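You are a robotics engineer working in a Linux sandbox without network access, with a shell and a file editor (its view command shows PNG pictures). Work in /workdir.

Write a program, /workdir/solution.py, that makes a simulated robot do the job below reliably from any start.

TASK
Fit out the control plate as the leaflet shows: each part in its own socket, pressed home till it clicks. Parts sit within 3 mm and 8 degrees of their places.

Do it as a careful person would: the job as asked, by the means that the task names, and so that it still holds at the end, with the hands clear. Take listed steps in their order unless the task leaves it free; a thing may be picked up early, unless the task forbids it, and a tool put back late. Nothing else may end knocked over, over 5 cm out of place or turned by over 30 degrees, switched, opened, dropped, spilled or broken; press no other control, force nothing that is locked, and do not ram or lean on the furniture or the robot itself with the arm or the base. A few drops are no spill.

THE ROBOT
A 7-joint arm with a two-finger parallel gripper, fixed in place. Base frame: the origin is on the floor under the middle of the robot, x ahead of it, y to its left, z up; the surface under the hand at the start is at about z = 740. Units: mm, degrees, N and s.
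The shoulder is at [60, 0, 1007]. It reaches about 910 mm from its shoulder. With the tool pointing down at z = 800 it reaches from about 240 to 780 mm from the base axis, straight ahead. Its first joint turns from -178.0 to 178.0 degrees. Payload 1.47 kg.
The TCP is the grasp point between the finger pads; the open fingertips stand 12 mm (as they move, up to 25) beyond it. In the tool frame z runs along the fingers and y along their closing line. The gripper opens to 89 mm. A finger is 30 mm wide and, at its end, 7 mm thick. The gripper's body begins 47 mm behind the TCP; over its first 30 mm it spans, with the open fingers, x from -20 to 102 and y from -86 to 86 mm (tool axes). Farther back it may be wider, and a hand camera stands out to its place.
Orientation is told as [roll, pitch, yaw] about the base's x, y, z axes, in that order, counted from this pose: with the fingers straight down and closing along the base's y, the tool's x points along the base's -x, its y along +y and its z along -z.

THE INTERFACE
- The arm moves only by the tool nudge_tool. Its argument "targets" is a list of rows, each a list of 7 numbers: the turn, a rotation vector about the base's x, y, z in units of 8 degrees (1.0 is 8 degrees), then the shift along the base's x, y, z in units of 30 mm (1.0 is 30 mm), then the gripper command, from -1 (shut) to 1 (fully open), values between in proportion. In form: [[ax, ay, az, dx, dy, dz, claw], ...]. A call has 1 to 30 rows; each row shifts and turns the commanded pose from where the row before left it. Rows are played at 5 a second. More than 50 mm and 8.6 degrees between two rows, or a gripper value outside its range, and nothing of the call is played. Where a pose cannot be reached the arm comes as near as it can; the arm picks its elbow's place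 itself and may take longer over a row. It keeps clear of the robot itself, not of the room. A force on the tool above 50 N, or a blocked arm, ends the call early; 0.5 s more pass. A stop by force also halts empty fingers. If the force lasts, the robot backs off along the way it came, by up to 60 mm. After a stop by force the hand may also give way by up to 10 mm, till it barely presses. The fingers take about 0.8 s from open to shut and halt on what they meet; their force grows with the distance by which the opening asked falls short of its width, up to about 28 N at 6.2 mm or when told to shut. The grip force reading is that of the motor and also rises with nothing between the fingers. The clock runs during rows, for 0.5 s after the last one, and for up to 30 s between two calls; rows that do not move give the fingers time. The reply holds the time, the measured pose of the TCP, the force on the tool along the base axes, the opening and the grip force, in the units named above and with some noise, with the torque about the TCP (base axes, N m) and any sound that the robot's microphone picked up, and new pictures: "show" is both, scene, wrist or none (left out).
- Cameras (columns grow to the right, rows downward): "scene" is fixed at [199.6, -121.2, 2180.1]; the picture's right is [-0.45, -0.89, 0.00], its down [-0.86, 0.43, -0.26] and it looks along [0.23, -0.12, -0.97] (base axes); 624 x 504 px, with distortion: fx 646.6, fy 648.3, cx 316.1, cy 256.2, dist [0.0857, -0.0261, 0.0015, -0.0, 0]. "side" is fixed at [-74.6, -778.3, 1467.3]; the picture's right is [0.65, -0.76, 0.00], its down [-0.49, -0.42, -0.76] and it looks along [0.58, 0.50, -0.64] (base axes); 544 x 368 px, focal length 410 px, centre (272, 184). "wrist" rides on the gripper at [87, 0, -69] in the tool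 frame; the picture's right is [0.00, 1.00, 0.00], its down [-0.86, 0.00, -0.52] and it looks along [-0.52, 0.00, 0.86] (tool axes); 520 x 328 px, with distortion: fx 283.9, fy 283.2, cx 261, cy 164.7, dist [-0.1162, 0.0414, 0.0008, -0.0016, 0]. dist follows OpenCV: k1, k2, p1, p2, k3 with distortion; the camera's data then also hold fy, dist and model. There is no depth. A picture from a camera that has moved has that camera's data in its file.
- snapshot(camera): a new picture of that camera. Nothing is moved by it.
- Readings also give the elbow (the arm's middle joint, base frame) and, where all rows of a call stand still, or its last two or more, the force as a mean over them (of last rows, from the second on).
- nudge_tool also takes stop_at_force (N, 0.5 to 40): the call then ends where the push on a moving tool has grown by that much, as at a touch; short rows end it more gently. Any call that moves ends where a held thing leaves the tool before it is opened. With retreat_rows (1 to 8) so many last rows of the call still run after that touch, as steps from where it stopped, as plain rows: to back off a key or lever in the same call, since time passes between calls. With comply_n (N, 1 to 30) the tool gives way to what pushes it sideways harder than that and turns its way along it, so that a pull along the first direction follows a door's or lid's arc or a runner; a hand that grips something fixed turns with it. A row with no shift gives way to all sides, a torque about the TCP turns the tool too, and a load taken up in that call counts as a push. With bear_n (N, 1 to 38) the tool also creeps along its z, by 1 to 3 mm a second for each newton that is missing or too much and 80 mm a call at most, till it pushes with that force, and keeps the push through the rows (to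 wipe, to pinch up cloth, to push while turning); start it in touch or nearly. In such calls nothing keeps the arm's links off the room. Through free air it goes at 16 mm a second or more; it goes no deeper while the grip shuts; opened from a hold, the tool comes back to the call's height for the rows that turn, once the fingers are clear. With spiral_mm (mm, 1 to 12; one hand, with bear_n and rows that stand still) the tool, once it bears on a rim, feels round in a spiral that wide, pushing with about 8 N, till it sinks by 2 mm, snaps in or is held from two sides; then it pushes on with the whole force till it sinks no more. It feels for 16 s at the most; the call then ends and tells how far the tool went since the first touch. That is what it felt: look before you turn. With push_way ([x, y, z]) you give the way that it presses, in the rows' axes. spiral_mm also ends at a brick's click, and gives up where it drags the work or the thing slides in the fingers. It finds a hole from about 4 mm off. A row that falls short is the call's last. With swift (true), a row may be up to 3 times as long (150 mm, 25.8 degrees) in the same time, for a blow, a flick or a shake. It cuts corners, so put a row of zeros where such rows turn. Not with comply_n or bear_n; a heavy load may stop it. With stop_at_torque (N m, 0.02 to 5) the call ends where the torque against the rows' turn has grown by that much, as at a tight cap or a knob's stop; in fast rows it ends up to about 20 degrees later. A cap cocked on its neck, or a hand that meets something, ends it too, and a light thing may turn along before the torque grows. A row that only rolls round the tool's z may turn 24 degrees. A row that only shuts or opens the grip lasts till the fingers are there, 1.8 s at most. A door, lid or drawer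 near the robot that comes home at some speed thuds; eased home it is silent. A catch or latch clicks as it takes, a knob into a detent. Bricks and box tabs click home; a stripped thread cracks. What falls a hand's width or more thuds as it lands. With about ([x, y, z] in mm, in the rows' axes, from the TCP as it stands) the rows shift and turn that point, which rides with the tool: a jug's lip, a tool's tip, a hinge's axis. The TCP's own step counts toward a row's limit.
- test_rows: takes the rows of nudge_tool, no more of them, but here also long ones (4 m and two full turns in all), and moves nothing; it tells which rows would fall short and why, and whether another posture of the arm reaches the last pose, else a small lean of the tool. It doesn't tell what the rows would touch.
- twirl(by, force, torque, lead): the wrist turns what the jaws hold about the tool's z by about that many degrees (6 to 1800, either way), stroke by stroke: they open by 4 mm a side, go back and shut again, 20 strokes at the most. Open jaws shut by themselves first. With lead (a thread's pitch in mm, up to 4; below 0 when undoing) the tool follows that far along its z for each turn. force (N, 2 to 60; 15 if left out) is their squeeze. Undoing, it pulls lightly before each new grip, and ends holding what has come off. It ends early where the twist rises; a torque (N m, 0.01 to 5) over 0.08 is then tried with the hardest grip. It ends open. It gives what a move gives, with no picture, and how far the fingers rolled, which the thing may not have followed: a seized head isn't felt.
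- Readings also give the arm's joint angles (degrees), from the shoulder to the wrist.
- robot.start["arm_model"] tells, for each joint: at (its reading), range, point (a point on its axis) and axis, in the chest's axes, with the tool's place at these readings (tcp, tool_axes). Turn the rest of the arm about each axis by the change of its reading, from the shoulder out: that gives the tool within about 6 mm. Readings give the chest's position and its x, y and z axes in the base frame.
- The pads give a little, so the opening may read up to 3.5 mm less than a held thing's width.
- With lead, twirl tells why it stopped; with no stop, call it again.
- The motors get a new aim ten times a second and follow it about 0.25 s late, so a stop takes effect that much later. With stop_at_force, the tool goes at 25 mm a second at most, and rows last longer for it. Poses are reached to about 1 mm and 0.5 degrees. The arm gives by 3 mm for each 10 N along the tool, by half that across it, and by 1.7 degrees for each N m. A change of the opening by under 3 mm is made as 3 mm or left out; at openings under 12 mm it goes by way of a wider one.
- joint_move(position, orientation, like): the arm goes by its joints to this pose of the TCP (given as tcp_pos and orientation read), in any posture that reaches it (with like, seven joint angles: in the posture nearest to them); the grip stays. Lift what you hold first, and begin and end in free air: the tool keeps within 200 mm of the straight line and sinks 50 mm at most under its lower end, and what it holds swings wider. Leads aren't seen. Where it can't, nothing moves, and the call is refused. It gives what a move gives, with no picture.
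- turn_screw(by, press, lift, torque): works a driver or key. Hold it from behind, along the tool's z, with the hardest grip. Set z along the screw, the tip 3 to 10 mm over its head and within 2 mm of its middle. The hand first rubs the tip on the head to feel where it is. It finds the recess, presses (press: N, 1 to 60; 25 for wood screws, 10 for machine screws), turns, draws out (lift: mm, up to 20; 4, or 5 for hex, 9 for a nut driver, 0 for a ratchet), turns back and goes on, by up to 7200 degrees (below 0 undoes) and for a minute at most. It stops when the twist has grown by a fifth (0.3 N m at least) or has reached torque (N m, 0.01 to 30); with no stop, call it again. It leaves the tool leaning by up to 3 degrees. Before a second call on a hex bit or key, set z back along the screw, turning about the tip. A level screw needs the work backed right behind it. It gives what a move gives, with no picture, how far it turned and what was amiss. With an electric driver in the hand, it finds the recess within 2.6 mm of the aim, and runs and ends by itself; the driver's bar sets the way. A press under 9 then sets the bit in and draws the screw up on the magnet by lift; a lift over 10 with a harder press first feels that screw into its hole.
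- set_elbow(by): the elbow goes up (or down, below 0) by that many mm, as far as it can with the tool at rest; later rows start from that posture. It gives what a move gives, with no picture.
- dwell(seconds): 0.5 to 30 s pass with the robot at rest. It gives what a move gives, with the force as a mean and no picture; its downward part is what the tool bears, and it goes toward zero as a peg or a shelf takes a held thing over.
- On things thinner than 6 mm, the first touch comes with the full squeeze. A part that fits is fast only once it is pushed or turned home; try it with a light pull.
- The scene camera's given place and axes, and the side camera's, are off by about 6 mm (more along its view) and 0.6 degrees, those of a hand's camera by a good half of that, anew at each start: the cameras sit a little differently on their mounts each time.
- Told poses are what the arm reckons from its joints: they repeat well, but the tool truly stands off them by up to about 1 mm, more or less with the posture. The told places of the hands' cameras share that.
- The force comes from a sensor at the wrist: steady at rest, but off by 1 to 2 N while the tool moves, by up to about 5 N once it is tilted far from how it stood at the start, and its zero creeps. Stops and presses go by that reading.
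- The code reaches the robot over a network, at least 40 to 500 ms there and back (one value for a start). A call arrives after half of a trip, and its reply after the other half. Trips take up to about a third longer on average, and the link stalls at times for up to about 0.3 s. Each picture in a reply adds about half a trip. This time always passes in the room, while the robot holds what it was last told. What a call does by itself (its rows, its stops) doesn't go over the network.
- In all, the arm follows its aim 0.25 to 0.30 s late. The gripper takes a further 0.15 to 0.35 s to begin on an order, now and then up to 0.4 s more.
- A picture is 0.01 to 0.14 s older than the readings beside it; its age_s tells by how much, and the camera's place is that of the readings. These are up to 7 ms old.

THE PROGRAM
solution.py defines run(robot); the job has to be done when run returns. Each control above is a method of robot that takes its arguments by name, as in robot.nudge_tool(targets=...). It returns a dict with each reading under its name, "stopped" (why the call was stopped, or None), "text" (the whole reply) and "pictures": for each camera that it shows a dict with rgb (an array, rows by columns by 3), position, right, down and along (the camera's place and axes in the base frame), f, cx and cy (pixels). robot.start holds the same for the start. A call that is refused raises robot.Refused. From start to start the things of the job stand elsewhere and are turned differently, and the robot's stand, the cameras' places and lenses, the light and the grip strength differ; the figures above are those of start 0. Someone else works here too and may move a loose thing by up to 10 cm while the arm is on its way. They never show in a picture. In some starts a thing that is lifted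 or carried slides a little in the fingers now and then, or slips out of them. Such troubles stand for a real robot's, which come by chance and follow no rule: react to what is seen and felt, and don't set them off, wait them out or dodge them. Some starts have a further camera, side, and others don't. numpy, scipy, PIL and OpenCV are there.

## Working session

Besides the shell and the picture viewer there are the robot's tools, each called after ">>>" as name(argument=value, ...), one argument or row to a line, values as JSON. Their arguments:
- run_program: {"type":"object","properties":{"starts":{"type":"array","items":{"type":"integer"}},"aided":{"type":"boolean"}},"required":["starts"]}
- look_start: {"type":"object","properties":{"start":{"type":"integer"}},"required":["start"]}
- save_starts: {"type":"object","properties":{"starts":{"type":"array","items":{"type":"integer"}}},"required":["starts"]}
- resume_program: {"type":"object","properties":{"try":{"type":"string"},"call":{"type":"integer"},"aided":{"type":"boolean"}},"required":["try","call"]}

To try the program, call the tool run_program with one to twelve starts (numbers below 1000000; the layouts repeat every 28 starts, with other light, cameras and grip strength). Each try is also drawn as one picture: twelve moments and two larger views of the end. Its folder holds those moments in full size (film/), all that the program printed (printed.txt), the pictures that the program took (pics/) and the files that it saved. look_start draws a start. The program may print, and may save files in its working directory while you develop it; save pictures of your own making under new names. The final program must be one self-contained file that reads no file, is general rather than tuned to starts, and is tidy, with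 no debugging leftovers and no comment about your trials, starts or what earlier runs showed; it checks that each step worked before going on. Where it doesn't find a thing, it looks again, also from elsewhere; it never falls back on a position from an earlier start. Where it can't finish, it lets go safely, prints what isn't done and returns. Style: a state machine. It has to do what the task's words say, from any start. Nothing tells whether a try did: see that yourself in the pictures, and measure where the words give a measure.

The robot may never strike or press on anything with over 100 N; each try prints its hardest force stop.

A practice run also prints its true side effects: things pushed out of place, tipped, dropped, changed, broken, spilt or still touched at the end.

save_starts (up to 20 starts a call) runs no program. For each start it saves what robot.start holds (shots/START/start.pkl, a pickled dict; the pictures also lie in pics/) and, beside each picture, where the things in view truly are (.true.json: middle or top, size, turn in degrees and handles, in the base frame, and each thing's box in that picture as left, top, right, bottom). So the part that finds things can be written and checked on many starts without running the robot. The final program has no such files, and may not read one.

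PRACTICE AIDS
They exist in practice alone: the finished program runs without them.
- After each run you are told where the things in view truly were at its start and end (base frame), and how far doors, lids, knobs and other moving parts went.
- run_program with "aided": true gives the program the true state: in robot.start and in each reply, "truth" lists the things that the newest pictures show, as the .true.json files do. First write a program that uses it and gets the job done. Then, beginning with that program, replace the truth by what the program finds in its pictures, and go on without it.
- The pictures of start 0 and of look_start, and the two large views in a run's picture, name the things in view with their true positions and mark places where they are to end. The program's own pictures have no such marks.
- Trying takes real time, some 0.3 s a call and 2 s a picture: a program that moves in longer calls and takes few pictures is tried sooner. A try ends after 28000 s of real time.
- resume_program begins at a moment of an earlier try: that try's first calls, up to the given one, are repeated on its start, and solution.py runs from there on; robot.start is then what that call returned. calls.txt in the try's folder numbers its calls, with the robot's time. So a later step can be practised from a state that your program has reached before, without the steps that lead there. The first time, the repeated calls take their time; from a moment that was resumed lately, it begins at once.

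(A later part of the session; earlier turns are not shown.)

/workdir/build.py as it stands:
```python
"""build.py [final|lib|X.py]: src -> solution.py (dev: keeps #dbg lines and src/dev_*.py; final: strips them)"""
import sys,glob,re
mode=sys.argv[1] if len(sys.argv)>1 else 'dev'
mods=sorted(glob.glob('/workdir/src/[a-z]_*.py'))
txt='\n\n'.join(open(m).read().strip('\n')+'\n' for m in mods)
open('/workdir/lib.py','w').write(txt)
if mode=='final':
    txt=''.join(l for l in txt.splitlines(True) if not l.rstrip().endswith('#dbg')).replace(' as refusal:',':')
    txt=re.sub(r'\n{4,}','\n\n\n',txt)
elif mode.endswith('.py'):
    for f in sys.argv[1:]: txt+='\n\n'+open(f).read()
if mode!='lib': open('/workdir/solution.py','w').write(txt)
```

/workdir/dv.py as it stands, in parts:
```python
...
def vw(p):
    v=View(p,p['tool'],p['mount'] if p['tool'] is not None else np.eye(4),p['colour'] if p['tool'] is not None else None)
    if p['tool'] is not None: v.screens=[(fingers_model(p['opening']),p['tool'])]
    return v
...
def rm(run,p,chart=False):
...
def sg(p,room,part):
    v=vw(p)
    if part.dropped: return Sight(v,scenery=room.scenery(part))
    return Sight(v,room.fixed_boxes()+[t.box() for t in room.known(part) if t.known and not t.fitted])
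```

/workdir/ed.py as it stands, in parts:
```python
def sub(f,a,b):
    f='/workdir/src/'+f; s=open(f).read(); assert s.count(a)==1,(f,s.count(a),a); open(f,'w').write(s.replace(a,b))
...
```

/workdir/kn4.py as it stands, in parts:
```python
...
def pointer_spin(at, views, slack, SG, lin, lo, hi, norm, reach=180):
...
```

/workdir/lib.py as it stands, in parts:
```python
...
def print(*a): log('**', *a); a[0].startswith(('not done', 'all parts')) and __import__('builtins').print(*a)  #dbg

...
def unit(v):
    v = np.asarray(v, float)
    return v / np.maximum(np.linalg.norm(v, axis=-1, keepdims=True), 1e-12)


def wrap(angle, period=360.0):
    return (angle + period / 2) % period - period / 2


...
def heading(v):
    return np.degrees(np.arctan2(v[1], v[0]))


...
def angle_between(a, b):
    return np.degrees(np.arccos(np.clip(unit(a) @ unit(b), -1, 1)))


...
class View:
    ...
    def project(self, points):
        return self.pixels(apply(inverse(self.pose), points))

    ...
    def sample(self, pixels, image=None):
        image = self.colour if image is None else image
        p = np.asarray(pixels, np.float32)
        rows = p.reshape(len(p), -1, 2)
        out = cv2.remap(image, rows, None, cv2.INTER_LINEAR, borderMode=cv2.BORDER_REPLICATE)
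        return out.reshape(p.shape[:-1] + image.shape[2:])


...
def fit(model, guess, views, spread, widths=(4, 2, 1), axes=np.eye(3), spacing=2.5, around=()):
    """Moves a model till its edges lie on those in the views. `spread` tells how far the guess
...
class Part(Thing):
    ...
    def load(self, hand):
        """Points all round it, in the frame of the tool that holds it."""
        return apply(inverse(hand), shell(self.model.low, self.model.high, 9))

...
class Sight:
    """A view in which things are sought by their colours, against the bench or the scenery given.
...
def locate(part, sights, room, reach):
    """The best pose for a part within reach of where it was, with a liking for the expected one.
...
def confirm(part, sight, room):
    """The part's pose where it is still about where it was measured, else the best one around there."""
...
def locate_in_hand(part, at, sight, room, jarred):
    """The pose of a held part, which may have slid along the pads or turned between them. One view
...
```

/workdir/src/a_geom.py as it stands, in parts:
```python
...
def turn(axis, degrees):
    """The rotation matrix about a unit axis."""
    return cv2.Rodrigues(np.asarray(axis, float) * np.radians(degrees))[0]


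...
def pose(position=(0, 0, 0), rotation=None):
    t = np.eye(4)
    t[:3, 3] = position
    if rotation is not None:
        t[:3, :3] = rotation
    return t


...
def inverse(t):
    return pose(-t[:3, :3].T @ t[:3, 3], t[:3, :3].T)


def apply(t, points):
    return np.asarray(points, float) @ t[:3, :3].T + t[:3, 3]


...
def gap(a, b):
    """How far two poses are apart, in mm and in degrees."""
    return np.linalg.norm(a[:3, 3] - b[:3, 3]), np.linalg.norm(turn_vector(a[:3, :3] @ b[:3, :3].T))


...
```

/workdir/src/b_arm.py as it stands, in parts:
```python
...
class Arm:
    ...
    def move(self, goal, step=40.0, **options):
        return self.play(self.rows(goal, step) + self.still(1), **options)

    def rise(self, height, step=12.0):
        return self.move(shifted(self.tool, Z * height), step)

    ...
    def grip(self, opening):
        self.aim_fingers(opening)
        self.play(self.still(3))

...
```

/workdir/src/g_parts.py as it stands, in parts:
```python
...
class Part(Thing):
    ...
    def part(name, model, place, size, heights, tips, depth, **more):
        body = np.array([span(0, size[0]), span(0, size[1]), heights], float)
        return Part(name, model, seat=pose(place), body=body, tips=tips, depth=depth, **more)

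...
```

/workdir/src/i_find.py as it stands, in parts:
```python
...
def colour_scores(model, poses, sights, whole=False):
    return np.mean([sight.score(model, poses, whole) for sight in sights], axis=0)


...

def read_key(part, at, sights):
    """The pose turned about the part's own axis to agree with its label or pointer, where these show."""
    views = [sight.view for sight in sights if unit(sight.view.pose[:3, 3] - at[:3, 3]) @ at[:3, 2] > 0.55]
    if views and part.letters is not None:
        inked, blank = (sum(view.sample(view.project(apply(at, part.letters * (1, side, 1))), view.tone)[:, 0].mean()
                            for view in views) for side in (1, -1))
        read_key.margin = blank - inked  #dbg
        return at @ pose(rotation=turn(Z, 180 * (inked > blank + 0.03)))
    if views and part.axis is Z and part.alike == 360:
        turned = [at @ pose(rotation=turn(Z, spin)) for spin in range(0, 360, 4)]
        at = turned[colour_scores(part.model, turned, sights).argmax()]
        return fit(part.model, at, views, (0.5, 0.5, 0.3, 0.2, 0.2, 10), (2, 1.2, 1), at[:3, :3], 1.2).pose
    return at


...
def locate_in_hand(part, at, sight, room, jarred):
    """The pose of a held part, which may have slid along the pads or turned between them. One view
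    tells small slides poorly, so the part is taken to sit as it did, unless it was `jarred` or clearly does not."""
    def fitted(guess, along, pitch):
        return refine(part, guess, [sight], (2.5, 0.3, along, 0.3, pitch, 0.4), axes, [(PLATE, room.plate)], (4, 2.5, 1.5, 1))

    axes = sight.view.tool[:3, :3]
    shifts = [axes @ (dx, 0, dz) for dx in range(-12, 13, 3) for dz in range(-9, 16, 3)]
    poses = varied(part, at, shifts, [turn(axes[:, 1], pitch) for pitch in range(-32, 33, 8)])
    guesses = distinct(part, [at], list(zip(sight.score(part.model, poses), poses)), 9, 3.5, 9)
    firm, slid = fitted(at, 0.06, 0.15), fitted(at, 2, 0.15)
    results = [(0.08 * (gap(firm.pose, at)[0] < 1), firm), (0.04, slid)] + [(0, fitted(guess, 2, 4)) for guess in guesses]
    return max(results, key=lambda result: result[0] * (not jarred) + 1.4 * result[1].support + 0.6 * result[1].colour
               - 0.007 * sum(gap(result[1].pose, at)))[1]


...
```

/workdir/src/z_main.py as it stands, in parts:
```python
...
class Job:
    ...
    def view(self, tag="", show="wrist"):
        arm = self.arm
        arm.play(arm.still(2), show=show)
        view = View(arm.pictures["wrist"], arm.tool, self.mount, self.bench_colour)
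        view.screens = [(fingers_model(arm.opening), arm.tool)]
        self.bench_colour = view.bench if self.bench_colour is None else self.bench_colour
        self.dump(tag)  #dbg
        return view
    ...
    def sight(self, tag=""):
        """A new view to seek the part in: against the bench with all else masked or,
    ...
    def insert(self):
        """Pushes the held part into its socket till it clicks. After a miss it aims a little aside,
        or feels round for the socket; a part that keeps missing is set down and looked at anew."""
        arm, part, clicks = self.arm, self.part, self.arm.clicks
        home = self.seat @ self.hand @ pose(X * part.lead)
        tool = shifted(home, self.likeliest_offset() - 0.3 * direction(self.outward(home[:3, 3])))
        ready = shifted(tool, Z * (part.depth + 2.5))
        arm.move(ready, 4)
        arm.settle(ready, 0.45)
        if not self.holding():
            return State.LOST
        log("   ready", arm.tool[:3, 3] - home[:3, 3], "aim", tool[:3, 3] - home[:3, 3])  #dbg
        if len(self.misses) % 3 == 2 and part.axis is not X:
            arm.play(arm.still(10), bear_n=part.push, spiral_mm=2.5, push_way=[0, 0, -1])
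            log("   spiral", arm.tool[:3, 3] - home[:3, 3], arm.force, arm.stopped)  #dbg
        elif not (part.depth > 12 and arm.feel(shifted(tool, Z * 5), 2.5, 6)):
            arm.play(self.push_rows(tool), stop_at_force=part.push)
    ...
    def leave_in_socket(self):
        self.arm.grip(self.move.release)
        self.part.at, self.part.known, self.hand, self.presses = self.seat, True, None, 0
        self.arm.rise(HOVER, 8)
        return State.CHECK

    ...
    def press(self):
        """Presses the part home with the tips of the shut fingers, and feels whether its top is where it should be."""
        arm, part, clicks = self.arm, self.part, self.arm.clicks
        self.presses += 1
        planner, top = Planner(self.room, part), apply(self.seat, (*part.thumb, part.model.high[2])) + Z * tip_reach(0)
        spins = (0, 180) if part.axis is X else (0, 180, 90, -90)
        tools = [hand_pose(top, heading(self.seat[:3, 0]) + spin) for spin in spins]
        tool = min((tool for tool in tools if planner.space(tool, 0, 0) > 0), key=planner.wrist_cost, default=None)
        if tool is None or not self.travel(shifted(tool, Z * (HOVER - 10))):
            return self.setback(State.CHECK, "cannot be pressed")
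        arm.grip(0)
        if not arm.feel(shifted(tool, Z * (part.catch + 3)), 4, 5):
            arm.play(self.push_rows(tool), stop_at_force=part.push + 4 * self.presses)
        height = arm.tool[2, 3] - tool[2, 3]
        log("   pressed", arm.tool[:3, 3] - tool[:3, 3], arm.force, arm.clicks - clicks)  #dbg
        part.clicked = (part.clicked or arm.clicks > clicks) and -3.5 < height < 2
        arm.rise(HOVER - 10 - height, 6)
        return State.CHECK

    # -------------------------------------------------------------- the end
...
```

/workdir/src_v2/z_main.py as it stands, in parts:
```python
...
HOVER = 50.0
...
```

```bash
cd /workdir && cat src/b_arm.py src/g_parts.py; cat kn4.py; cat kn3.py
```

```text
# ------------------------------------------------------------------ the arm

LONGEST_HOP = np.array([60, 35, 35, 40, 45, 35, 360])


class Kinematics:
    """Forward and inverse kinematics from the arm model that the robot tells."""

    def __init__(self, start):
        model = start["arm_model"]
        self.limits = np.array(model["range"], float)
        points = np.array(model["point"], float) + start["chest position"]
        axes = unit(model["axis"])
        tool = pose(np.array(model["tcp"]) + start["chest position"], np.array(model["tool_axes"]).T)
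        tool[:3, :3] = Rotation.from_matrix(tool[:3, :3]).as_matrix()
        for j, at in enumerate(model["at"]):
            back = pose(points[j]) @ pose(rotation=turn(axes[j], -at)) @ pose(-points[j])
            points[j + 1:] = apply(back, points[j + 1:])
            axes[j + 1:] = axes[j + 1:] @ back[:3, :3].T
            tool = back @ tool
        self.points, self.axes, self.tool = points, axes, tool
        self.shoulder = points[0]

    def forward(self, joints):
        """The tool's pose, and a point on each joint's axis with that axis."""
        rotation, shift = np.eye(3), np.zeros(3)
        points, axes = np.empty((7, 3)), np.empty((7, 3))
        for j in range(7):
            points[j] = rotation @ self.points[j] + shift
            axes[j] = rotation @ self.axes[j]
            rotation = rotation @ turn(self.axes[j], joints[j])
            shift = points[j] - rotation @ self.points[j]
        return pose(shift, rotation) @ self.tool, points, axes

    def solve(self, target, margin=4.0):
        """Joint angles for a pose with the elbow up, or None where it is out of reach."""
        ax, ay, az = target[:3, :3].T
        wrist = target[:3, 3] - self.shoulder - az * (self.tool[2, 3] - self.points[5, 2])
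        offset = self.points[5, 0] - self.points[6, 0]
        upper, fore = self.points[3] - self.points[1], self.points[5] - self.points[3]
        a, b = np.hypot(upper[0], upper[2]), np.hypot(fore[0], fore[2])

        def posture(q7):
            c, s = np.cos(q7)[:, None], np.sin(q7)[:, None]
            sixth = -(c * ay + s * ax)
            centre = wrist - offset * (c * ax - s * ay)
            span = np.linalg.norm(centre, axis=1)
            rise = np.arctan2(np.hypot(centre[:, 0], centre[:, 1]), centre[:, 2])
            lift = np.arccos(np.clip((a * a + span ** 2 - b * b) / (2 * a * span), -1, 1))
            drop = np.arccos(np.clip((b * b + span ** 2 - a * a) / (2 * b * span), -1, 1))
            q1 = np.arctan2(centre[:, 1], centre[:, 0])
            q2 = rise - lift - np.arctan2(upper[0], upper[2])
            pitch = rise + drop - np.arctan2(fore[0], fore[2])
            along = np.column_stack([np.sin(pitch) * np.cos(q1), np.sin(pitch) * np.sin(q1), np.cos(pitch)])
            return (along * sixth).sum(1), span, q1, q2, pitch, sixth, along

        grid = np.radians(np.arange(-180.0, 181.0, 3.0))
        miss = posture(grid)[0]
        k = np.flatnonzero(miss[:-1] * miss[1:] <= 0)
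        q7 = grid[k] + (grid[k + 1] - grid[k]) * miss[k] / (miss[k] - miss[k + 1] + 1e-12)
        _, span, q1, q2, pitch, sixth, along = posture(q7)
        side = np.column_stack([-np.sin(q1), np.cos(q1), 0 * q1])
        q5 = np.arctan2((np.cross(side, sixth) * along).sum(1), (side * sixth).sum(1))
        q6 = np.arctan2((np.cross(along, az) * sixth).sum(1), along @ az)
        joints = np.degrees(np.column_stack([q1, q2, 0 * q1, pitch - q2, q5, q6, q7]))
        good = ((joints > self.limits[:, 0] + margin) & (joints < self.limits[:, 1] - margin)).all(1)
        good &= (span < a + b - margin) & (np.abs(joints[:, 4]) < 100)
        if not good.any():
            return None
        return joints[good][np.argmin(np.abs(joints[good, 4]))]


class Arm:
    """The robot's moves and its newest readings."""

    def __init__(self, robot):
        self.robot, self.kinematics = robot, Kinematics(robot.start)
        self.claw, self.clicks = 1.0, 0
        self.read(robot.start)

    def read(self, reply):
        rotation = Rotation.from_euler("xyz", reply["orientation"], degrees=True).as_matrix()
        self.tool = pose(reply["tcp_pos"], rotation @ TOOL_DOWN)
        self.joints, self.opening = np.array(reply["joint angles"], float), reply["opening"]
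        self.force, self.stopped = np.array(reply["ft_force"], float), reply.get("stopped")
        self.pictures = reply.get("pictures") or {}
        self.clicks += any(sound in str(reply.get("heard")) for sound in ("snap", "click"))
        self.reply = reply; self.calls = getattr(self, "calls", -1) + 1  #dbg
        open("trace.txt", "a").write(f"{self.calls} {reply['time_s']} {self.tool[:3, 3]} q{self.joints} F{self.force} T{np.array(reply['wrist_torque'])} o{self.opening} {reply.get('heard') or ''} {(self.stopped or '')[:50]}\n")  #dbg
        if reply.get("heard") or self.stopped and "as was asked" not in self.stopped: log("   ~", reply["time_s"], reply.get("heard"), (self.stopped or "")[:60], self.tool[:3, 3])  #dbg

    def rows(self, goal, step=40.0, start=None):
        """The rows that lead straight to a pose."""
        start = self.tool if start is None else start
        spin, shift = turn_vector(goal[:3, :3] @ start[:3, :3].T), goal[:3, 3] - start[:3, 3]
        count = int(max(1, np.ceil(np.linalg.norm(shift) / step), np.ceil(np.linalg.norm(spin) / 6)))
        return [[*(spin / count / 8), *(shift / count / 30), self.claw]] * count

    def still(self, count):
        return [[0, 0, 0, 0, 0, 0, self.claw]] * count

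    def play(self, rows, **options):
        """Plays rows; tells whether they ran to their end."""
        for k in range(0, len(rows), 30):
            self.read(self.robot.nudge_tool(targets=np.array(rows[k:k + 30], float).tolist(), **options))
            if self.stopped:
                return False
        return True

    def move(self, goal, step=40.0, **options):
        return self.play(self.rows(goal, step) + self.still(1), **options)

    def rise(self, height, step=12.0):
        return self.move(shifted(self.tool, Z * height), step)

    def feel(self, goal, step, force):
        """Moves till the force has grown by so much; tells whether that happened on the way."""
        return not self.play(self.rows(goal, step), stop_at_force=force)

    def ease(self):
        """Takes a downward push back."""
        self.play(self.still(2))
        for _ in range(3):
            if self.force[2] > 4:
                self.rise(0.3 * self.force[2], 3)

    def settle(self, goal, within):
        """Works the joints' friction out of a pose."""
        for _ in range(4):
            off = (goal[:3, 3] - self.tool[:3, 3]) * (1, 1, 0.4)
            if np.linalg.norm(off) < within and gap(self.tool, goal)[1] < 0.6:
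                return
            self.play(self.rows(goal) + self.still(2))

    def aim_fingers(self, opening):
        """Sets the opening that the next rows ask for."""
        self.claw = float(np.clip(2 * opening / FULL_OPENING - 1, -1, 1))

    def grip(self, opening):
        self.aim_fingers(opening)
        self.play(self.still(3))

    def swing(self, postures):
        """Passes from the first posture to the last with all joints in step, by hops too short
        to stray; tells whether it got there."""
        stops = postures[:1]
        for joints in postures[1:]:
            stops.extend(np.linspace(stops[-1], joints, int((np.abs(joints - stops[-1]) / LONGEST_HOP).max()) + 2)[1:])
        return all(itertools.starmap(self.hop, itertools.pairwise(stops)))

    def hop(self, start, end):
        """Goes from one posture to the next. Where the arm has picked another posture for itself,
        or will not go by its joints, the tool still takes the same way."""
        def way_from(joints):
            count = int(np.abs(end - start).max() / 5) + 4
            return [self.kinematics.forward(q)[0] for q in np.linspace(joints, end, count)[1:]]

        def strays():
            return any(max(gap(a, b)) > 7 for a, b in zip(way, way_from(self.joints)))

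        way = way_from(start)
        for _ in range(4):
            if strays() and abs(self.joints[2]) > 10:
                log("   elbow", self.joints, start)  #dbg
                self.read(self.robot.set_elbow(by=300))
        if strays() or not self.joint_move(way[-1], end):
            log("   hop by rows", strays(), self.joints, end)  #dbg
            self.play([row for a, b in itertools.pairwise([self.tool, *way]) for row in self.rows(b, 20, a)] + self.still(1))
        if np.abs(end - self.joints).max() > 20 and not self.stopped: log("   HOP OFF", end, self.joints)  #dbg
        return not self.stopped and gap(self.tool, way[-1])[0] < 10

    def joint_move(self, goal, like):
        angles = Rotation.from_matrix(goal[:3, :3] @ TOOL_DOWN).as_euler("xyz", degrees=True)
        try:
            self.read(self.robot.joint_move(position=goal[:3, 3].tolist(), orientation=angles.tolist(), like=like.tolist()))
        except self.robot.Refused:
            log("   refused", str(__import__("sys").exc_info()[1])[:150])  #dbg
            return False
        return True
class Fixture:
    """A tall thing beside the work, from its side profile. Its origin is the middle of its lower front edge."""

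    def __init__(self, paint, width, profile):
        self.paint, self.width, self.profile, self.at = paint, width, np.array(profile, float), None
        self.model = Model([(np.array([(x, y, z) for y in span(0, width) for x, z in self.profile]), paint)])

    def boxes(self):
        """Thick slabs behind its front and under its top, with a margin."""
        found = []
        for a, b in itertools.pairwise(self.profile[:-1]):
            face = self.at @ pose((a[0], 0, a[1]), turn(Y, 90 - heading(b - a)))
            halves = np.array([120, self.width, np.linalg.norm(b - a)]) / 2
            found.append((face @ pose(halves * (1, 0, 1)), halves + 3))
        return found


def bench_fixtures():
    """The leaflet's board, which leans back, and the two bins."""
    side = ((0, 0), (0, 59), (59, 120), (222, 120), (222, 0))
    return [Fixture("paper", 421, ((0, 2), (147, 264), (3, 0))), Fixture("yellow", 150, side), Fixture("red", 150, side)]


@dataclass(eq=False)
class Thing:
    """`alike` is the turn about its upright axis after which it looks the same, `axis` the axis
    it is round about, `lies` how it is usually put out, `at` its pose as last seen, and `known`
    whether that was from close by. `bare` is a holder's model without what it holds.
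    The card alone does not stand by itself."""

    name: str
    model: Model
    alike: int = 360
    axis: np.ndarray = None
    lies: np.ndarray = field(default_factory=lambda: np.eye(3))
    bare: Model = None
    at: np.ndarray = None
    known: bool = False
    stands: bool = True
    fitted: bool = False

    def box(self):
        """The room that a holder takes."""
        return self.model.boxes(self.at)[0]

    def rests(self):
        """All the ways in which it can come to lie."""
        if self.axis is X:
            return [np.eye(3)]
        sides = [turn(Y, -90)] + [turn(Y, 90), turn(X, 90), turn(X, -90)] * (self.axis is None)
        return [np.eye(3), *sides, turn(X, 180)]


@dataclass(eq=False, kw_only=True)
class Part(Thing):
    """`seat` is its fitted pose on the plate, `body` the box that the pads may hold, and `tips` the
    fingertips' height on it for fitting. It meets its socket `depth` above its seat, is safely in it
    below `catch`, and clicks under less than `push`; `thumb` is where its top may be pressed.
    It is aimed `lead` towards the camera, which sees a small bright part that much too near.
    `letters` are inked points of a label that tells its way round. A `dropped` part may lie anyhow.
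    `vain` holds the tool's poses at which taking it has failed, `former` its goals on the bench."""

    seat: np.ndarray
    body: np.ndarray
    tips: float
    depth: float
    catch: float = 5.0
    push: float = 21.0
    thumb: tuple = (0, 0)
    lead: float = 0.0
    letters: np.ndarray = None
    dropped: bool = False
    clicked: bool = False
    setbacks: int = 0
    vain: list = field(default_factory=list)
    former: list = field(default_factory=list)

    def box(self):
        """The room that it takes; a dome counts only up to its rim."""
        if self.axis is Z:
            return self.at @ pose(self.body.mean(1)), np.ptp(self.body, axis=1) / 2
        return self.model.box(self.at)

    def load(self, hand):
        """Points all round it, in the frame of the tool that holds it."""
        return apply(inverse(hand), shell(self.model.low, self.model.high, 9))

    def spun_back(self, at):
        """Of the poses in which it is taken just as in this one, the nearest to where it was."""
        all_round = self.axis is Z and (self.alike < 360 or at[2, 2] < 0.9)
        spins = range(0, 360, 1 if all_round else 180 if self.letters is not None else self.alike)
        return min((at @ pose(rotation=turn(Z, spin)) for spin in spins), key=lambda spun: gap(spun, self.at)[1])

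    def closings(self, at):
        """The directions, in its frame, along which the fingers can close on it as it lies."""
        up = at[2, :3]
        if self.axis is None:
            ways = [X, Y, Z]
        elif abs(self.axis @ up) > 0.9:
            ways = [turn(self.axis, a) @ Y for a in range(0, 180, 15)]
        else:
            ways = [unit(np.cross(self.axis, up)), self.axis]
        return [way for way in ways if abs(way @ up) < 0.55]

    def across_round(self, closing):
        return self.axis is not None and abs(self.axis @ closing) < 0.5

    def width(self, closing):
        size = np.append(np.ptp(self.body, axis=1)[:2], self.model.high[2])
        return size[1] if self.across_round(closing) else np.abs(closing) @ size

    def face(self, closing):
        """Points midway between the two places where pads that close this way can bear.
        From below they bear on the pins or the nose alone."""
        grid = np.stack(np.meshgrid(*[np.linspace(a, b, 9)[1:-1] for a, b in self.body]), -1).reshape(-1, 3)
        middle = self.body.mean(1)
        if self.across_round(closing):
            return middle + np.outer(np.unique((grid - middle) @ self.axis), self.axis)
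        section = grid[np.abs((grid - middle) @ closing) < 1e-6] - middle
        return section / 2 + Z * self.model.high[2] / 2 if abs(closing[2]) > 0.9 else section + middle


def leaflet_parts():
    """The parts in the order in which the leaflet fits them."""
    def part(name, model, place, size, heights, tips, depth, **more):
        body = np.array([span(0, size[0]), span(0, size[1]), heights], float)
        return Part(name, model, seat=pose(place), body=body, tips=tips, depth=depth, **more)

    parts = [part("control box", box_model(), (-58, 46, 13), (56, 52), (10, 54), 28, 8.5, thumb=(0, 10)),
             part("flame card", card_model(), (-1, 46, 13.7), (12, 52), (20, 48.5), 36, 7.5, lead=0.3, stands=False)]
    parts += [part(f"{paint} relay", relay_model(paint), (x, 46, 16.6), (22, 28), (8, 40), 20, 7,
                   lead=0.4, lies=turn(Y, -90), letters=RELAY_LETTERS) for paint, x in RELAY_BASES.items()]
    parts += [part(f"{paint} plug", plug_model(paint, length), (x, -50, 12.5), (length, 16), (8, 28), 13, 8,
                   lead=0.25, lies=turn(X, 90)) for paint, (x, length) in HEADERS.items()]
    parts += [part(f"fuse {k + 1}", fuse_model(), (39, y, 22.2), (51, 14), (0, 14), 6.5, 6.5,
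                   catch=1.2, push=13, lead=0.4, axis=X, alike=180) for k, y in enumerate(FUSE_ROWS)]
    parts += [part("fuse cover", cover_model(), (39, -48, 14), (66, 53.8), (0, 26.3), 10, 22.5, catch=2.5, push=18, alike=180)]
    parts += [part(f"{paint} lens", lens_model(paint), (94, y, 17.6), (22, 22), (0, 15), 5, 7.2, axis=Z, alike=30)
              for paint, y in LAMPS.items()]
    return parts + [part("timer knob", knob_model(), (125, -47, 20), (23.6, 23.6), (0, 17), 5, 9, axis=Z)]


PLATE = plate_model()
from dv import *
from scipy.ndimage import gaussian_filter1d
def pointer_spin(at, views, slack, SG, lin, lo, hi, norm, reach=180):
    spins, across = np.arange(-reach, reach, 0.5), np.linspace(-5, 5, 101)
    strip = np.array([(x, y, 17.6) for x in across for y in np.linspace(lo, hi, 10)])
    points = apply(at, np.array([strip @ turn(Z, spin).T for spin in spins]))
    bright = sum(view.sample(view.project(points), view.colour if lin else view.tone)[..., 0] for view in views).reshape(len(spins), len(across), -1)
    ridge = -gaussian_filter1d(bright, SG, axis=1, order=2)
    ridge = ridge.mean(2) if not norm else np.sqrt(np.maximum(ridge,0)).mean(2)**2
    ridge=ridge * np.exp(-0.5 * (across / slack) ** 2)*(np.abs(across)<2.2)
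    return spins[ridge.max(1).argmax()]
D=pickle.load(open('/tmp/kn.pkl','rb')); V=[vw(d[4]) for d in D]
for tag in ('held',):
    for SG,lin,(lo,hi),slack in itertools.product((8,11),(0,1),((2,9.2),(1.5,8.5),(1,10)),(5,50)):
        e=np.array([wrap(heading(at[:3,0])+pointer_spin(at,[v],slack,SG,lin,lo,hi,0,25)-yaw) for (f,t,at,yaw,p),v in zip(D,V) if t==tag])
        print(SG,lin,lo,hi,slack,len(e),e.mean().round(2),e.std().round(2),np.sort(np.abs(e))[-4:].round(1))
for (f,t,at,yaw,p),v in zip(D,V):
    if t=='held': print(f[5:22],round(wrap(heading(at[:3,0])-yaw),1),round(wrap(heading(at[:3,0])+pointer_spin(at,[v],50,8,1,2,9.2,0,25)-yaw),1),round(at[:3,1]@p['tool'][:3,1]),end=' | ')
from dv import *
def pointer_spin(at, views, slack, reach=180):
    spins, across = np.arange(-reach, reach, 0.5), np.linspace(-4, 4, 81)
    strip = np.array([(x, y, 17.6) for x in across for y in np.linspace(2, 9.2, 10)])
    points = apply(at, np.array([strip @ turn(Z, spin).T for spin in spins]))
    bright = sum(view.sample(view.project(points), view.tone)[..., 0] for view in views).reshape(len(spins), len(across), -1)
    ridge = -gaussian_filter1d(bright.mean(2), SG, axis=1, order=2)
    ridge=ridge * np.exp(-0.5 * (across / slack) ** 2)*(np.abs(across)<2.2)
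    return spins[ridge.max(1).argmax()]
from scipy.ndimage import gaussian_filter1d
import os
if not os.path.exists('/tmp/kn.pkl'):
  D=[]
  for f in sorted(glob.glob('runs/0[12]*/v*_timer*')):
    run=f.split('/')[1]
    if run<'015' or not any(k in f for k in('held','approach','find')): continue
    p=pickle.load(open(f,'rb'))
    t=[t for t in p['truth'] if t['name']=='timer knob']
    if not t or t[0]['tilt']>5: continue
    room,part=rm(run,p); v=vw(p)
    if 'held' in f: v.light=.3; at=locate_in_hand(part,p['tool']@inverse(p['hand']),Sight(v),room,False).pose
    elif 'find' in f: at=locate(part,[sg(p,room,part)],room,150).pose
    else: at=confirm(part,sg(p,room,part),room).pose
    D.append((f,p['tag'],at,t[0]['yaw'],p))
  pickle.dump(D,open('/tmp/kn.pkl','wb'))
D=pickle.load(open('/tmp/kn.pkl','rb')); V=[vw(d[4]) for d in D]
for tag in ('find','approach','held'):
    print(tag,'old',np.round([wrap(heading(at[:3,0])-yaw) for f,t,at,yaw,p in D if t==tag],1).std().round(2))
    for SG in (5,8):
      for slack in (2,5,50):
        e=np.array([wrap(heading(at[:3,0])+pointer_spin(at,[v],slack)-yaw) for (f,t,at,yaw,p),v in zip(D,V) if t==tag and unit(v.pose[:3,3]-at[:3,3])@at[:3,2]>.55])
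        print(SG,slack,len(e),e.mean().round(2),e.std().round(2),np.sort(np.abs(e))[-4:].round(1))
```

```bash
cd /workdir && cat kn.py; cat > kn5.py <<'E'
from dv import *
D=pickle.load(open('/tmp/kn.pkl','rb'))
last={}
for f,t,at,yaw,p in D:
    run=f.split('/')[1]
    ty=heading(p['tool'][:3,1])
    lean=angle_between(p['tool'][:3,2],-Z)
    if t=='approach': last[run]=(wrap(yaw-ty),lean,p['truth'],p['tool'])
    if t=='held' and run in last:
        a=last.pop(run)
        tr=[x for x in p['truth'] if x['name']=='timer knob'][0]
        print(run,'before',round(a[0],1),'after',round(wrap(yaw-ty),1),'d',round(wrap(yaw-ty-a[0]),1),'lean',round(a[1]),round(lean),'open',p['opening'],'tilt',tr['tilt'])
E
timeout 300 python3 kn5.py; grep -n "def knob_model" -A14 src/f_things.py
```

```text
# knob yaw: belief vs truth through the steps
from dv import *
for d in sorted(sum((glob.glob(f'runs/{g}') for g in sys.argv[1:]),[])):
    out=[]
    for f in sorted(glob.glob(d+'/v*_timer-knob.pkl')):
        p=pickle.load(open(f,'rb')); t=[t for t in p['truth'] if t['name']=='timer knob']
        if not t: continue
        st={s[0]:s[1] for s in p['state']}; at=st['timer knob'] if p['hand'] is None else p['tool']@inverse(p['hand'])
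        out.append(f"{p['tag'][:4]} {wrap(t[0]['yaw']-heading(at[:3,0])):.0f}")
    print(d[5:],*out,sep=' | ')
015_start29 before -89.7 after -89.0 d 0.7 lean 0 0 open 23.2 tilt 0
015_start38 before 90.4 after 87.2 d -3.2 lean 0 0 open 23.1 tilt 0
015_start40 before 90.9 after 89.1 d -1.8 lean 0 0 open 23.2 tilt 0
015_start41 before -165.4 after -168.8 d -3.4 lean 5 5 open 23.0 tilt 1
015_start41 before 86.2 after 89.2 d 3.0 lean 0 0 open 23.0 tilt 0
015_start42 before -90.4 after -87.7 d 2.7 lean 0 0 open 23.2 tilt 0
015_start43 before 90.3 after 88.7 d -1.6 lean 0 0 open 23.2 tilt 0
015_start45 before 89.3 after 89.9 d 0.6 lean 0 0 open 23.1 tilt 0
015_start46 before -91.6 after -89.0 d 2.6 lean 0 0 open 23.0 tilt 0
015_start47 before -148.9 after -149.6 d -0.7 lean 5 5 open 23.1 tilt 0
015_start47 before -90.0 after -89.5 d 0.5 lean 0 0 open 23.1 tilt 1
015_start48 before -89.6 after -89.9 d -0.3 lean 0 0 open 23.2 tilt 0
015_start49 before 90.8 after 88.4 d -2.4 lean 0 0 open 23.1 tilt 0
017_start28 before 90.3 after 89.4 d -0.9 lean 0 0 open 23.2 tilt 1
017_start51 before 90.2 after 89.4 d -0.8 lean 0 0 open 23.1 tilt 0
017_start52 before -150.2 after -150.1 d 0.1 lean 0 0 open 23.2 tilt 0
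017_start52 before 90.2 after 88.0 d -2.2 lean 0 0 open 23.2 tilt 0
017_start53 before 90.8 after 88.4 d -2.4 lean 0 0 open 23.1 tilt 1
017_start54 before -90.8 after -83.9 d 6.8 lean 35 35 open 22.8 tilt 1
017_start54 before -82.9 after -88.8 d -5.9 lean 0 0 open 23.2 tilt 0
017_start55 before -165.4 after -165.6 d -0.2 lean 30 30 open 23.2 tilt 0
017_start55 before -89.4 after -87.0 d 2.4 lean 0 0 open 23.2 tilt 0
019_start30 before 88.8 after 90.5 d 1.7 lean 0 0 open 23.2 tilt 0
019_start31 before -90.9 after -89.1 d 1.8 lean 0 0 open 23.1 tilt 0
019_start37 before 92.4 after 89.2 d -3.2 lean 0 0 open 23.1 tilt 0
019_start44 before 90.6 after 87.0 d -3.6 lean 0 0 open 23.2 tilt 0
019_start50 before 89.2 after 87.3 d -1.9 lean 0 0 open 23.2 tilt 0
019_start69 before -163.7 after -165.9 d -2.2 lean 5 5 open 23.2 tilt 0
019_start69 before 89.2 after 89.9 d 0.7 lean 0 0 open 23.2 tilt 0
019_start74 before -89.7 after -87.8 d 1.9 lean 0 0 open 23.1 tilt 0
019_start75 before -148.9 after -149.0 d -0.1 lean 5 5 open 23.0 tilt 0
019_start75 before -88.9 after -87.8 d 1.1 lean 0 0 open 23.0 tilt 0
019_start82 before -90.8 after -89.5 d 1.3 lean 35 35 open 23.2 tilt 0
019_start82 before -89.5 after -87.7 d 1.8 lean 0 0 open 23.2 tilt 0
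020_start56 before 90.1 after 87.4 d -2.7 lean 0 0 open 23.2 tilt 0
020_start57 before -89.9 after -86.8 d 3.1 lean 0 0 open 23.1 tilt 0
020_start58 before 90.5 after 101.5 d 11.0 lean 0 0 open 23.2 tilt 0
020_start59 before -90.1 after -88.7 d 1.4 lean 0 0 open 23.2 tilt 0
020_start60 before -89.7 after -87.2 d 2.5 lean 0 0 open 23.1 tilt 1
020_start61 before -91.2 after -88.4 d 2.8 lean 0 0 open 23.3 tilt 0
020_start62 before 90.0 after 87.6 d -2.4 lean 0 0 open 23.2 tilt 0
020_start63 before -90.4 after -87.9 d 2.5 lean 0 0 open 23.2 tilt 0
020_start64 before -91.1 after -89.3 d 1.8 lean 0 0 open 23.1 tilt 1
020_start65 before 90.5 after 88.0 d -2.5 lean 0 0 open 23.2 tilt 0
020_start66 before 90.4 after 87.2 d -3.2 lean 0 0 open 23.2 tilt 0
020_start67 before -89.9 after -87.2 d 2.7 lean 0 0 open 23.2 tilt 0
105:def knob_model():
106-    return Model([(lathe(0, 0, ((11.85, 0), (11.85, 17))), "black"),
107-                  (block(span(0, 2.2), (0.9, 10.25), (17, 17.85)), "white"),
108-                  (lathe(0, 0, ((3.6, -0.05), (3.6, 0)), 12), "hole")])
```

```bash
cd /workdir && cat ed.py && sed -n 1,30p src/a_geom.py && cat > /tmp/e1.py <<'E'
import sys; sys.path.insert(0,'/workdir')
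from ed import *
sub('i_find.py','''def read_key(part, at, sights):''','''def pointer_spin(at, views, reach=180):
    """The turn about its axis that lays a knob's pointer on the brightest line that shows on its top."""
    spins, across = np.arange(-reach, reach, 0.5), np.linspace(-5, 5, 101)
    strip = np.array([(x, y, 17.6) for x in across for y in np.linspace(2, 9.2, 10)])
    points = apply(at, np.array([strip @ turn(Z, spin).T for spin in spins]))
    bright = sum(view.sample(view.project(points), view.tone)[..., 0] for view in views)
    ridge = -gaussian_filter1d(bright.reshape(len(spins), len(across), -1).mean(2), 10, axis=1, order=2)
    return spins[(ridge * np.exp(-0.02 * across ** 2))[:, np.abs(across) < 2.2].max(1).argmax()]


def read_key(part, at, sights):''')
sub('i_find.py','''    if views and part.axis is Z and part.alike == 360:
        turned = [at @ pose(rotation=turn(Z, spin)) for spin in range(0, 360, 4)]
        at = turned[colour_scores(part.model, turned, sights).argmax()]
        return fit(part.model, at, views, (0.5, 0.5, 0.3, 0.2, 0.2, 10), (2, 1.2, 1), at[:3, :3], 1.2).pose
    return at
''','''    return at @ pose(rotation=turn(Z, pointer_spin(at, views))) if views and part.pointer else at
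''')
sub('i_find.py','''    return max(results, key=lambda result: result[0] * (not jarred) + 1.4 * result[1].support + 0.6 * result[1].colour
               - 0.007 * sum(gap(result[1].pose, at)))[1]
''','''    _, found = max(results, key=lambda result: result[0] * (not jarred) + 1.4 * result[1].support
                   + 0.6 * result[1].colour - 0.007 * sum(gap(result[1].pose, at)))
    if part.pointer and found.pose[2, 2] > 0.9:
        found.pose = found.pose @ pose(rotation=turn(Z, pointer_spin(found.pose, [sight.view], 25) / 2))
    return found
''')
sub('i_find.py','''tells small slides poorly, so the part is taken to sit as it did, unless it was `jarred` or clearly does not."""''','''tells small slides poorly, so the part is taken to sit as it did, unless it was `jarred` or clearly
    does not, and a knob's turn in the fingers is believed by half."""''')
sub('g_parts.py','''    `letters` are inked points of a label that tells its way round. A `dropped` part may lie anyhow.
''','''    `letters` are inked points of a label that tells its way round, as a `pointer` does.
    A `dropped` part may lie anyhow.
''')
sub('g_parts.py','''    letters: np.ndarray = None
''','''    letters: np.ndarray = None
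    pointer: bool = False
''')
sub('g_parts.py','''all_round = self.axis is Z and (self.alike < 360 or at[2, 2] < 0.9)''','''all_round = self.axis is Z and not (self.pointer and at[2, 2] > 0.9)''')
sub('g_parts.py','''(0, 17), 5, 9, axis=Z)]''','''(0, 17), 5, 9, axis=Z, pointer=True)]''')
sub('z_main.py','''        part.clicked = (part.clicked or arm.clicks > clicks) and -3.5 < height < 2
        arm.rise(HOVER - 10 - height, 6)
''','''        arm.rise(HOVER - 10 - height, 6)
        part.clicked = (part.clicked or arm.clicks > clicks) and -3.5 < height < 2
''')
sub('z_main.py','''        self.arm.grip(self.move.release)
        self.part.at, self.part.known, self.hand, self.presses = self.seat, True, None, 0
        self.arm.rise(HOVER, 8)
''','''        arm, part, clicks = self.arm, self.part, self.arm.clicks
        arm.grip(self.move.release)
        part.at, part.known, self.hand, self.presses = self.seat, True, None, 0
        arm.rise(HOVER, 8)
        part.clicked |= arm.clicks > clicks
''')
E
python3 /tmp/e1.py
```

```text
def sub(f,a,b):
    f='/workdir/src/'+f; s=open(f).read(); assert s.count(a)==1,(f,s.count(a),a); open(f,'w').write(s.replace(a,b))
def cut(f,a,b,new):
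    """replace from the start of a up to (not including) b"""
    f='/workdir/src/'+f; s=open(f).read(); assert s.count(a)==1,(f,s.count(a),a); i=s.index(a); j=s.index(b,i+len(a)) if b else len(s); open(f,'w').write(s[:i]+new+s[j:])
import enum
import functools
import itertools
from dataclasses import dataclass, field

import cv2
import numpy as np
from scipy.optimize import linear_sum_assignment
from scipy.spatial import ConvexHull
from scipy.spatial.distance import cdist
from scipy.spatial.transform import Rotation

import pickle, time  #dbg
np.set_printoptions(precision=2, suppress=True, linewidth=200)  #dbg
def log(*a): open('log.txt', 'a').write(' '.join(' '.join(str(np.round(v, 2) if isinstance(v, (float, np.floating)) else v).split()) if k else str(v) for k, v in enumerate(a)) + '\n')  #dbg
def print(*a): log('**', *a); a[0].startswith(('not done', 'all parts')) and __import__('builtins').print(*a)  #dbg

# ------------------------------------------------------------------ poses

X, Y, Z = np.eye(3)
TOOL_DOWN = np.diag([-1.0, 1.0, -1.0])
NOMINAL_BENCH = 740.0


def unit(v):
    v = np.asarray(v, float)
    return v / np.maximum(np.linalg.norm(v, axis=-1, keepdims=True), 1e-12)


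def wrap(angle, period=360.0):
```

```bash
cd /workdir && sed -i 's/^from scipy.optimize import linear_sum_assignment/from scipy.ndimage import gaussian_filter1d\nfrom scipy.optimize import linear_sum_assignment/' src/a_geom.py && python3 build.py && cat dv.py tl3.py && cat > kn6.py <<'E'
from dv import *
D=pickle.load(open('/tmp/kn.pkl','rb'))
E={}
for f,t,at,yaw,p in D[::2]:
    room,part=rm(f.split('/')[1],p); v=vw(p)
    if 'held' in f: v.light=.3; a=locate_in_hand(part,p['tool']@inverse(p['hand']),Sight(v),room,False).pose
    elif 'find' in f: a=locate(part,[sg(p,room,part)],room,150).pose
    else: a=confirm(part,sg(p,room,part),room).pose
    E.setdefault(t,[]).append((wrap(heading(a[:3,0])-yaw),wrap(heading(at[:3,0])-yaw)))
for t,e in E.items():
    e=np.array(e); print(t,len(e),e.std(0),np.abs(e).max(0))
E
timeout 560 python3 kn6.py
```

```text
# helpers: rebuild room + views from saved pickles
from meas import *
import json,os
exec(open('x_truth.py').read())
def pk(run,n): return pickle.load(open(glob.glob(f'runs/{run}/v{int(n):03d}_*')[0],'rb'))
def vw(p):
    v=View(p,p['tool'],p['mount'] if p['tool'] is not None else np.eye(4),p['colour'] if p['tool'] is not None else None)
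    if p['tool'] is not None: v.screens=[(fingers_model(p['opening']),p['tool'])]
    return v
def surveys(run,mount,plate):
    V=[vw(dict(pk(run,n),mount=mount)) for n in range(1,9)]
    for v in V:
        if v.tool is None:
            seen=fit(PLATE,plate,[v],(15,15,.1,.01,.01,.7),(7,4,2,1)).pose; v.pose=plate@inverse(seen)@v.pose
    return V
def rm(run,p,chart=False):
    s=int(run.split('start')[1].split('_')[0])%28
    f=f'runs/{run}/start.pkl'; f=f if os.path.exists(f) else f'shots/{s}/start.pkl'
    room=Room(Kinematics(pickle.load(open(f,'rb')))); room.plate=p['plate']; room.strangers=p.get('strangers',[])
    for t,at in zip(room.fixtures,p.get('fixed',[])): t.at=at
    if room.plate is not None: room.bench=room.plate[2,3]
    st={s[0]:s for s in p['state']}
    for t in room.holders+room.parts:
        _,t.at,t.known,t.fitted,d=st[t.name]
        if t in room.parts: t.dropped=bool(d)
    if chart:
        V=room.views=surveys(run,p['mount'],room.plate)
        room.chart=Chart([Sight(v) for v in V],room.bench)
        if 'fixed' not in p: find_fixtures(room,V)
    return room,next((q for q in room.parts if q.name==p['part']),None)
def sg(p,room,part):
    v=vw(p)
    if part.dropped: return Sight(v,scenery=room.scenery(part))
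    return Sight(v,room.fixed_boxes()+[t.box() for t in room.known(part) if t.known and not t.fitted])
# tl3.py PATTERN.. : re-run locate on recorded find views, compare the up direction with the truth
from dv import *
import lib
for f in sorted(sum((glob.glob(f'runs/{g}') for g in sys.argv[1:]),[])):
    p=pickle.load(open(f,'rb')); run=f.split('/')[1]; room,part=rm(run,p)
    S=sg(p,room,part); fo=locate(part,[S],room,150); m=apply(fo.pose,part.model.middle)
    t=min([t for t in p['truth'] if t['name']==truth_name(part)],key=lambda t:np.linalg.norm(m-t['centre']),default=None)
    tilt=angle_between(fo.pose[:3,2],Z)
    rival=max([r.merit for r in lib.locate.results if not same_turn(part,r.pose,fo.pose)],default=0)
    print(f[5:24],part.name,(m-t['centre']).round(1) if t else None,'tilt',round(tilt),t and t['tilt'],'yaw',t and round(wrap(heading(fo.pose[:3,0])-t['yaw'])),f'{fo.support:.2f} {fo.colour:.2f} lead {fo.merit-rival:.2f}')
find 19 [0.73 0.72] [1.21 1.18]
held 23 [1.87 2.94] [ 5.02 11.52]
approach 25 [21.07 21.11] [107.44 107.44]
```

```bash
cd /workdir && cat > kn7.py <<'E'
from dv import *
D=pickle.load(open('/tmp/kn.pkl','rb'))
for f,t,at,yaw,p in D:
    e=wrap(heading(at[:3,0])-yaw)
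    if t!='held' and abs(e)>5:
        tr=[x for x in p['truth'] if x['name']=='timer knob'][0]
        print(f,t,e,at[:3,3],tr['centre'],unit(vw(p).pose[:3,3]-at[:3,3])@at[:3,2])
E
timeout 300 python3 kn7.py
```

```text
runs/019_start36/v090_approach_timer-knob.pkl approach -107.4401848423563 [305.56 -54.64 757.74] [305.0, -55.0, 749.0] -0.5552530016535574
```

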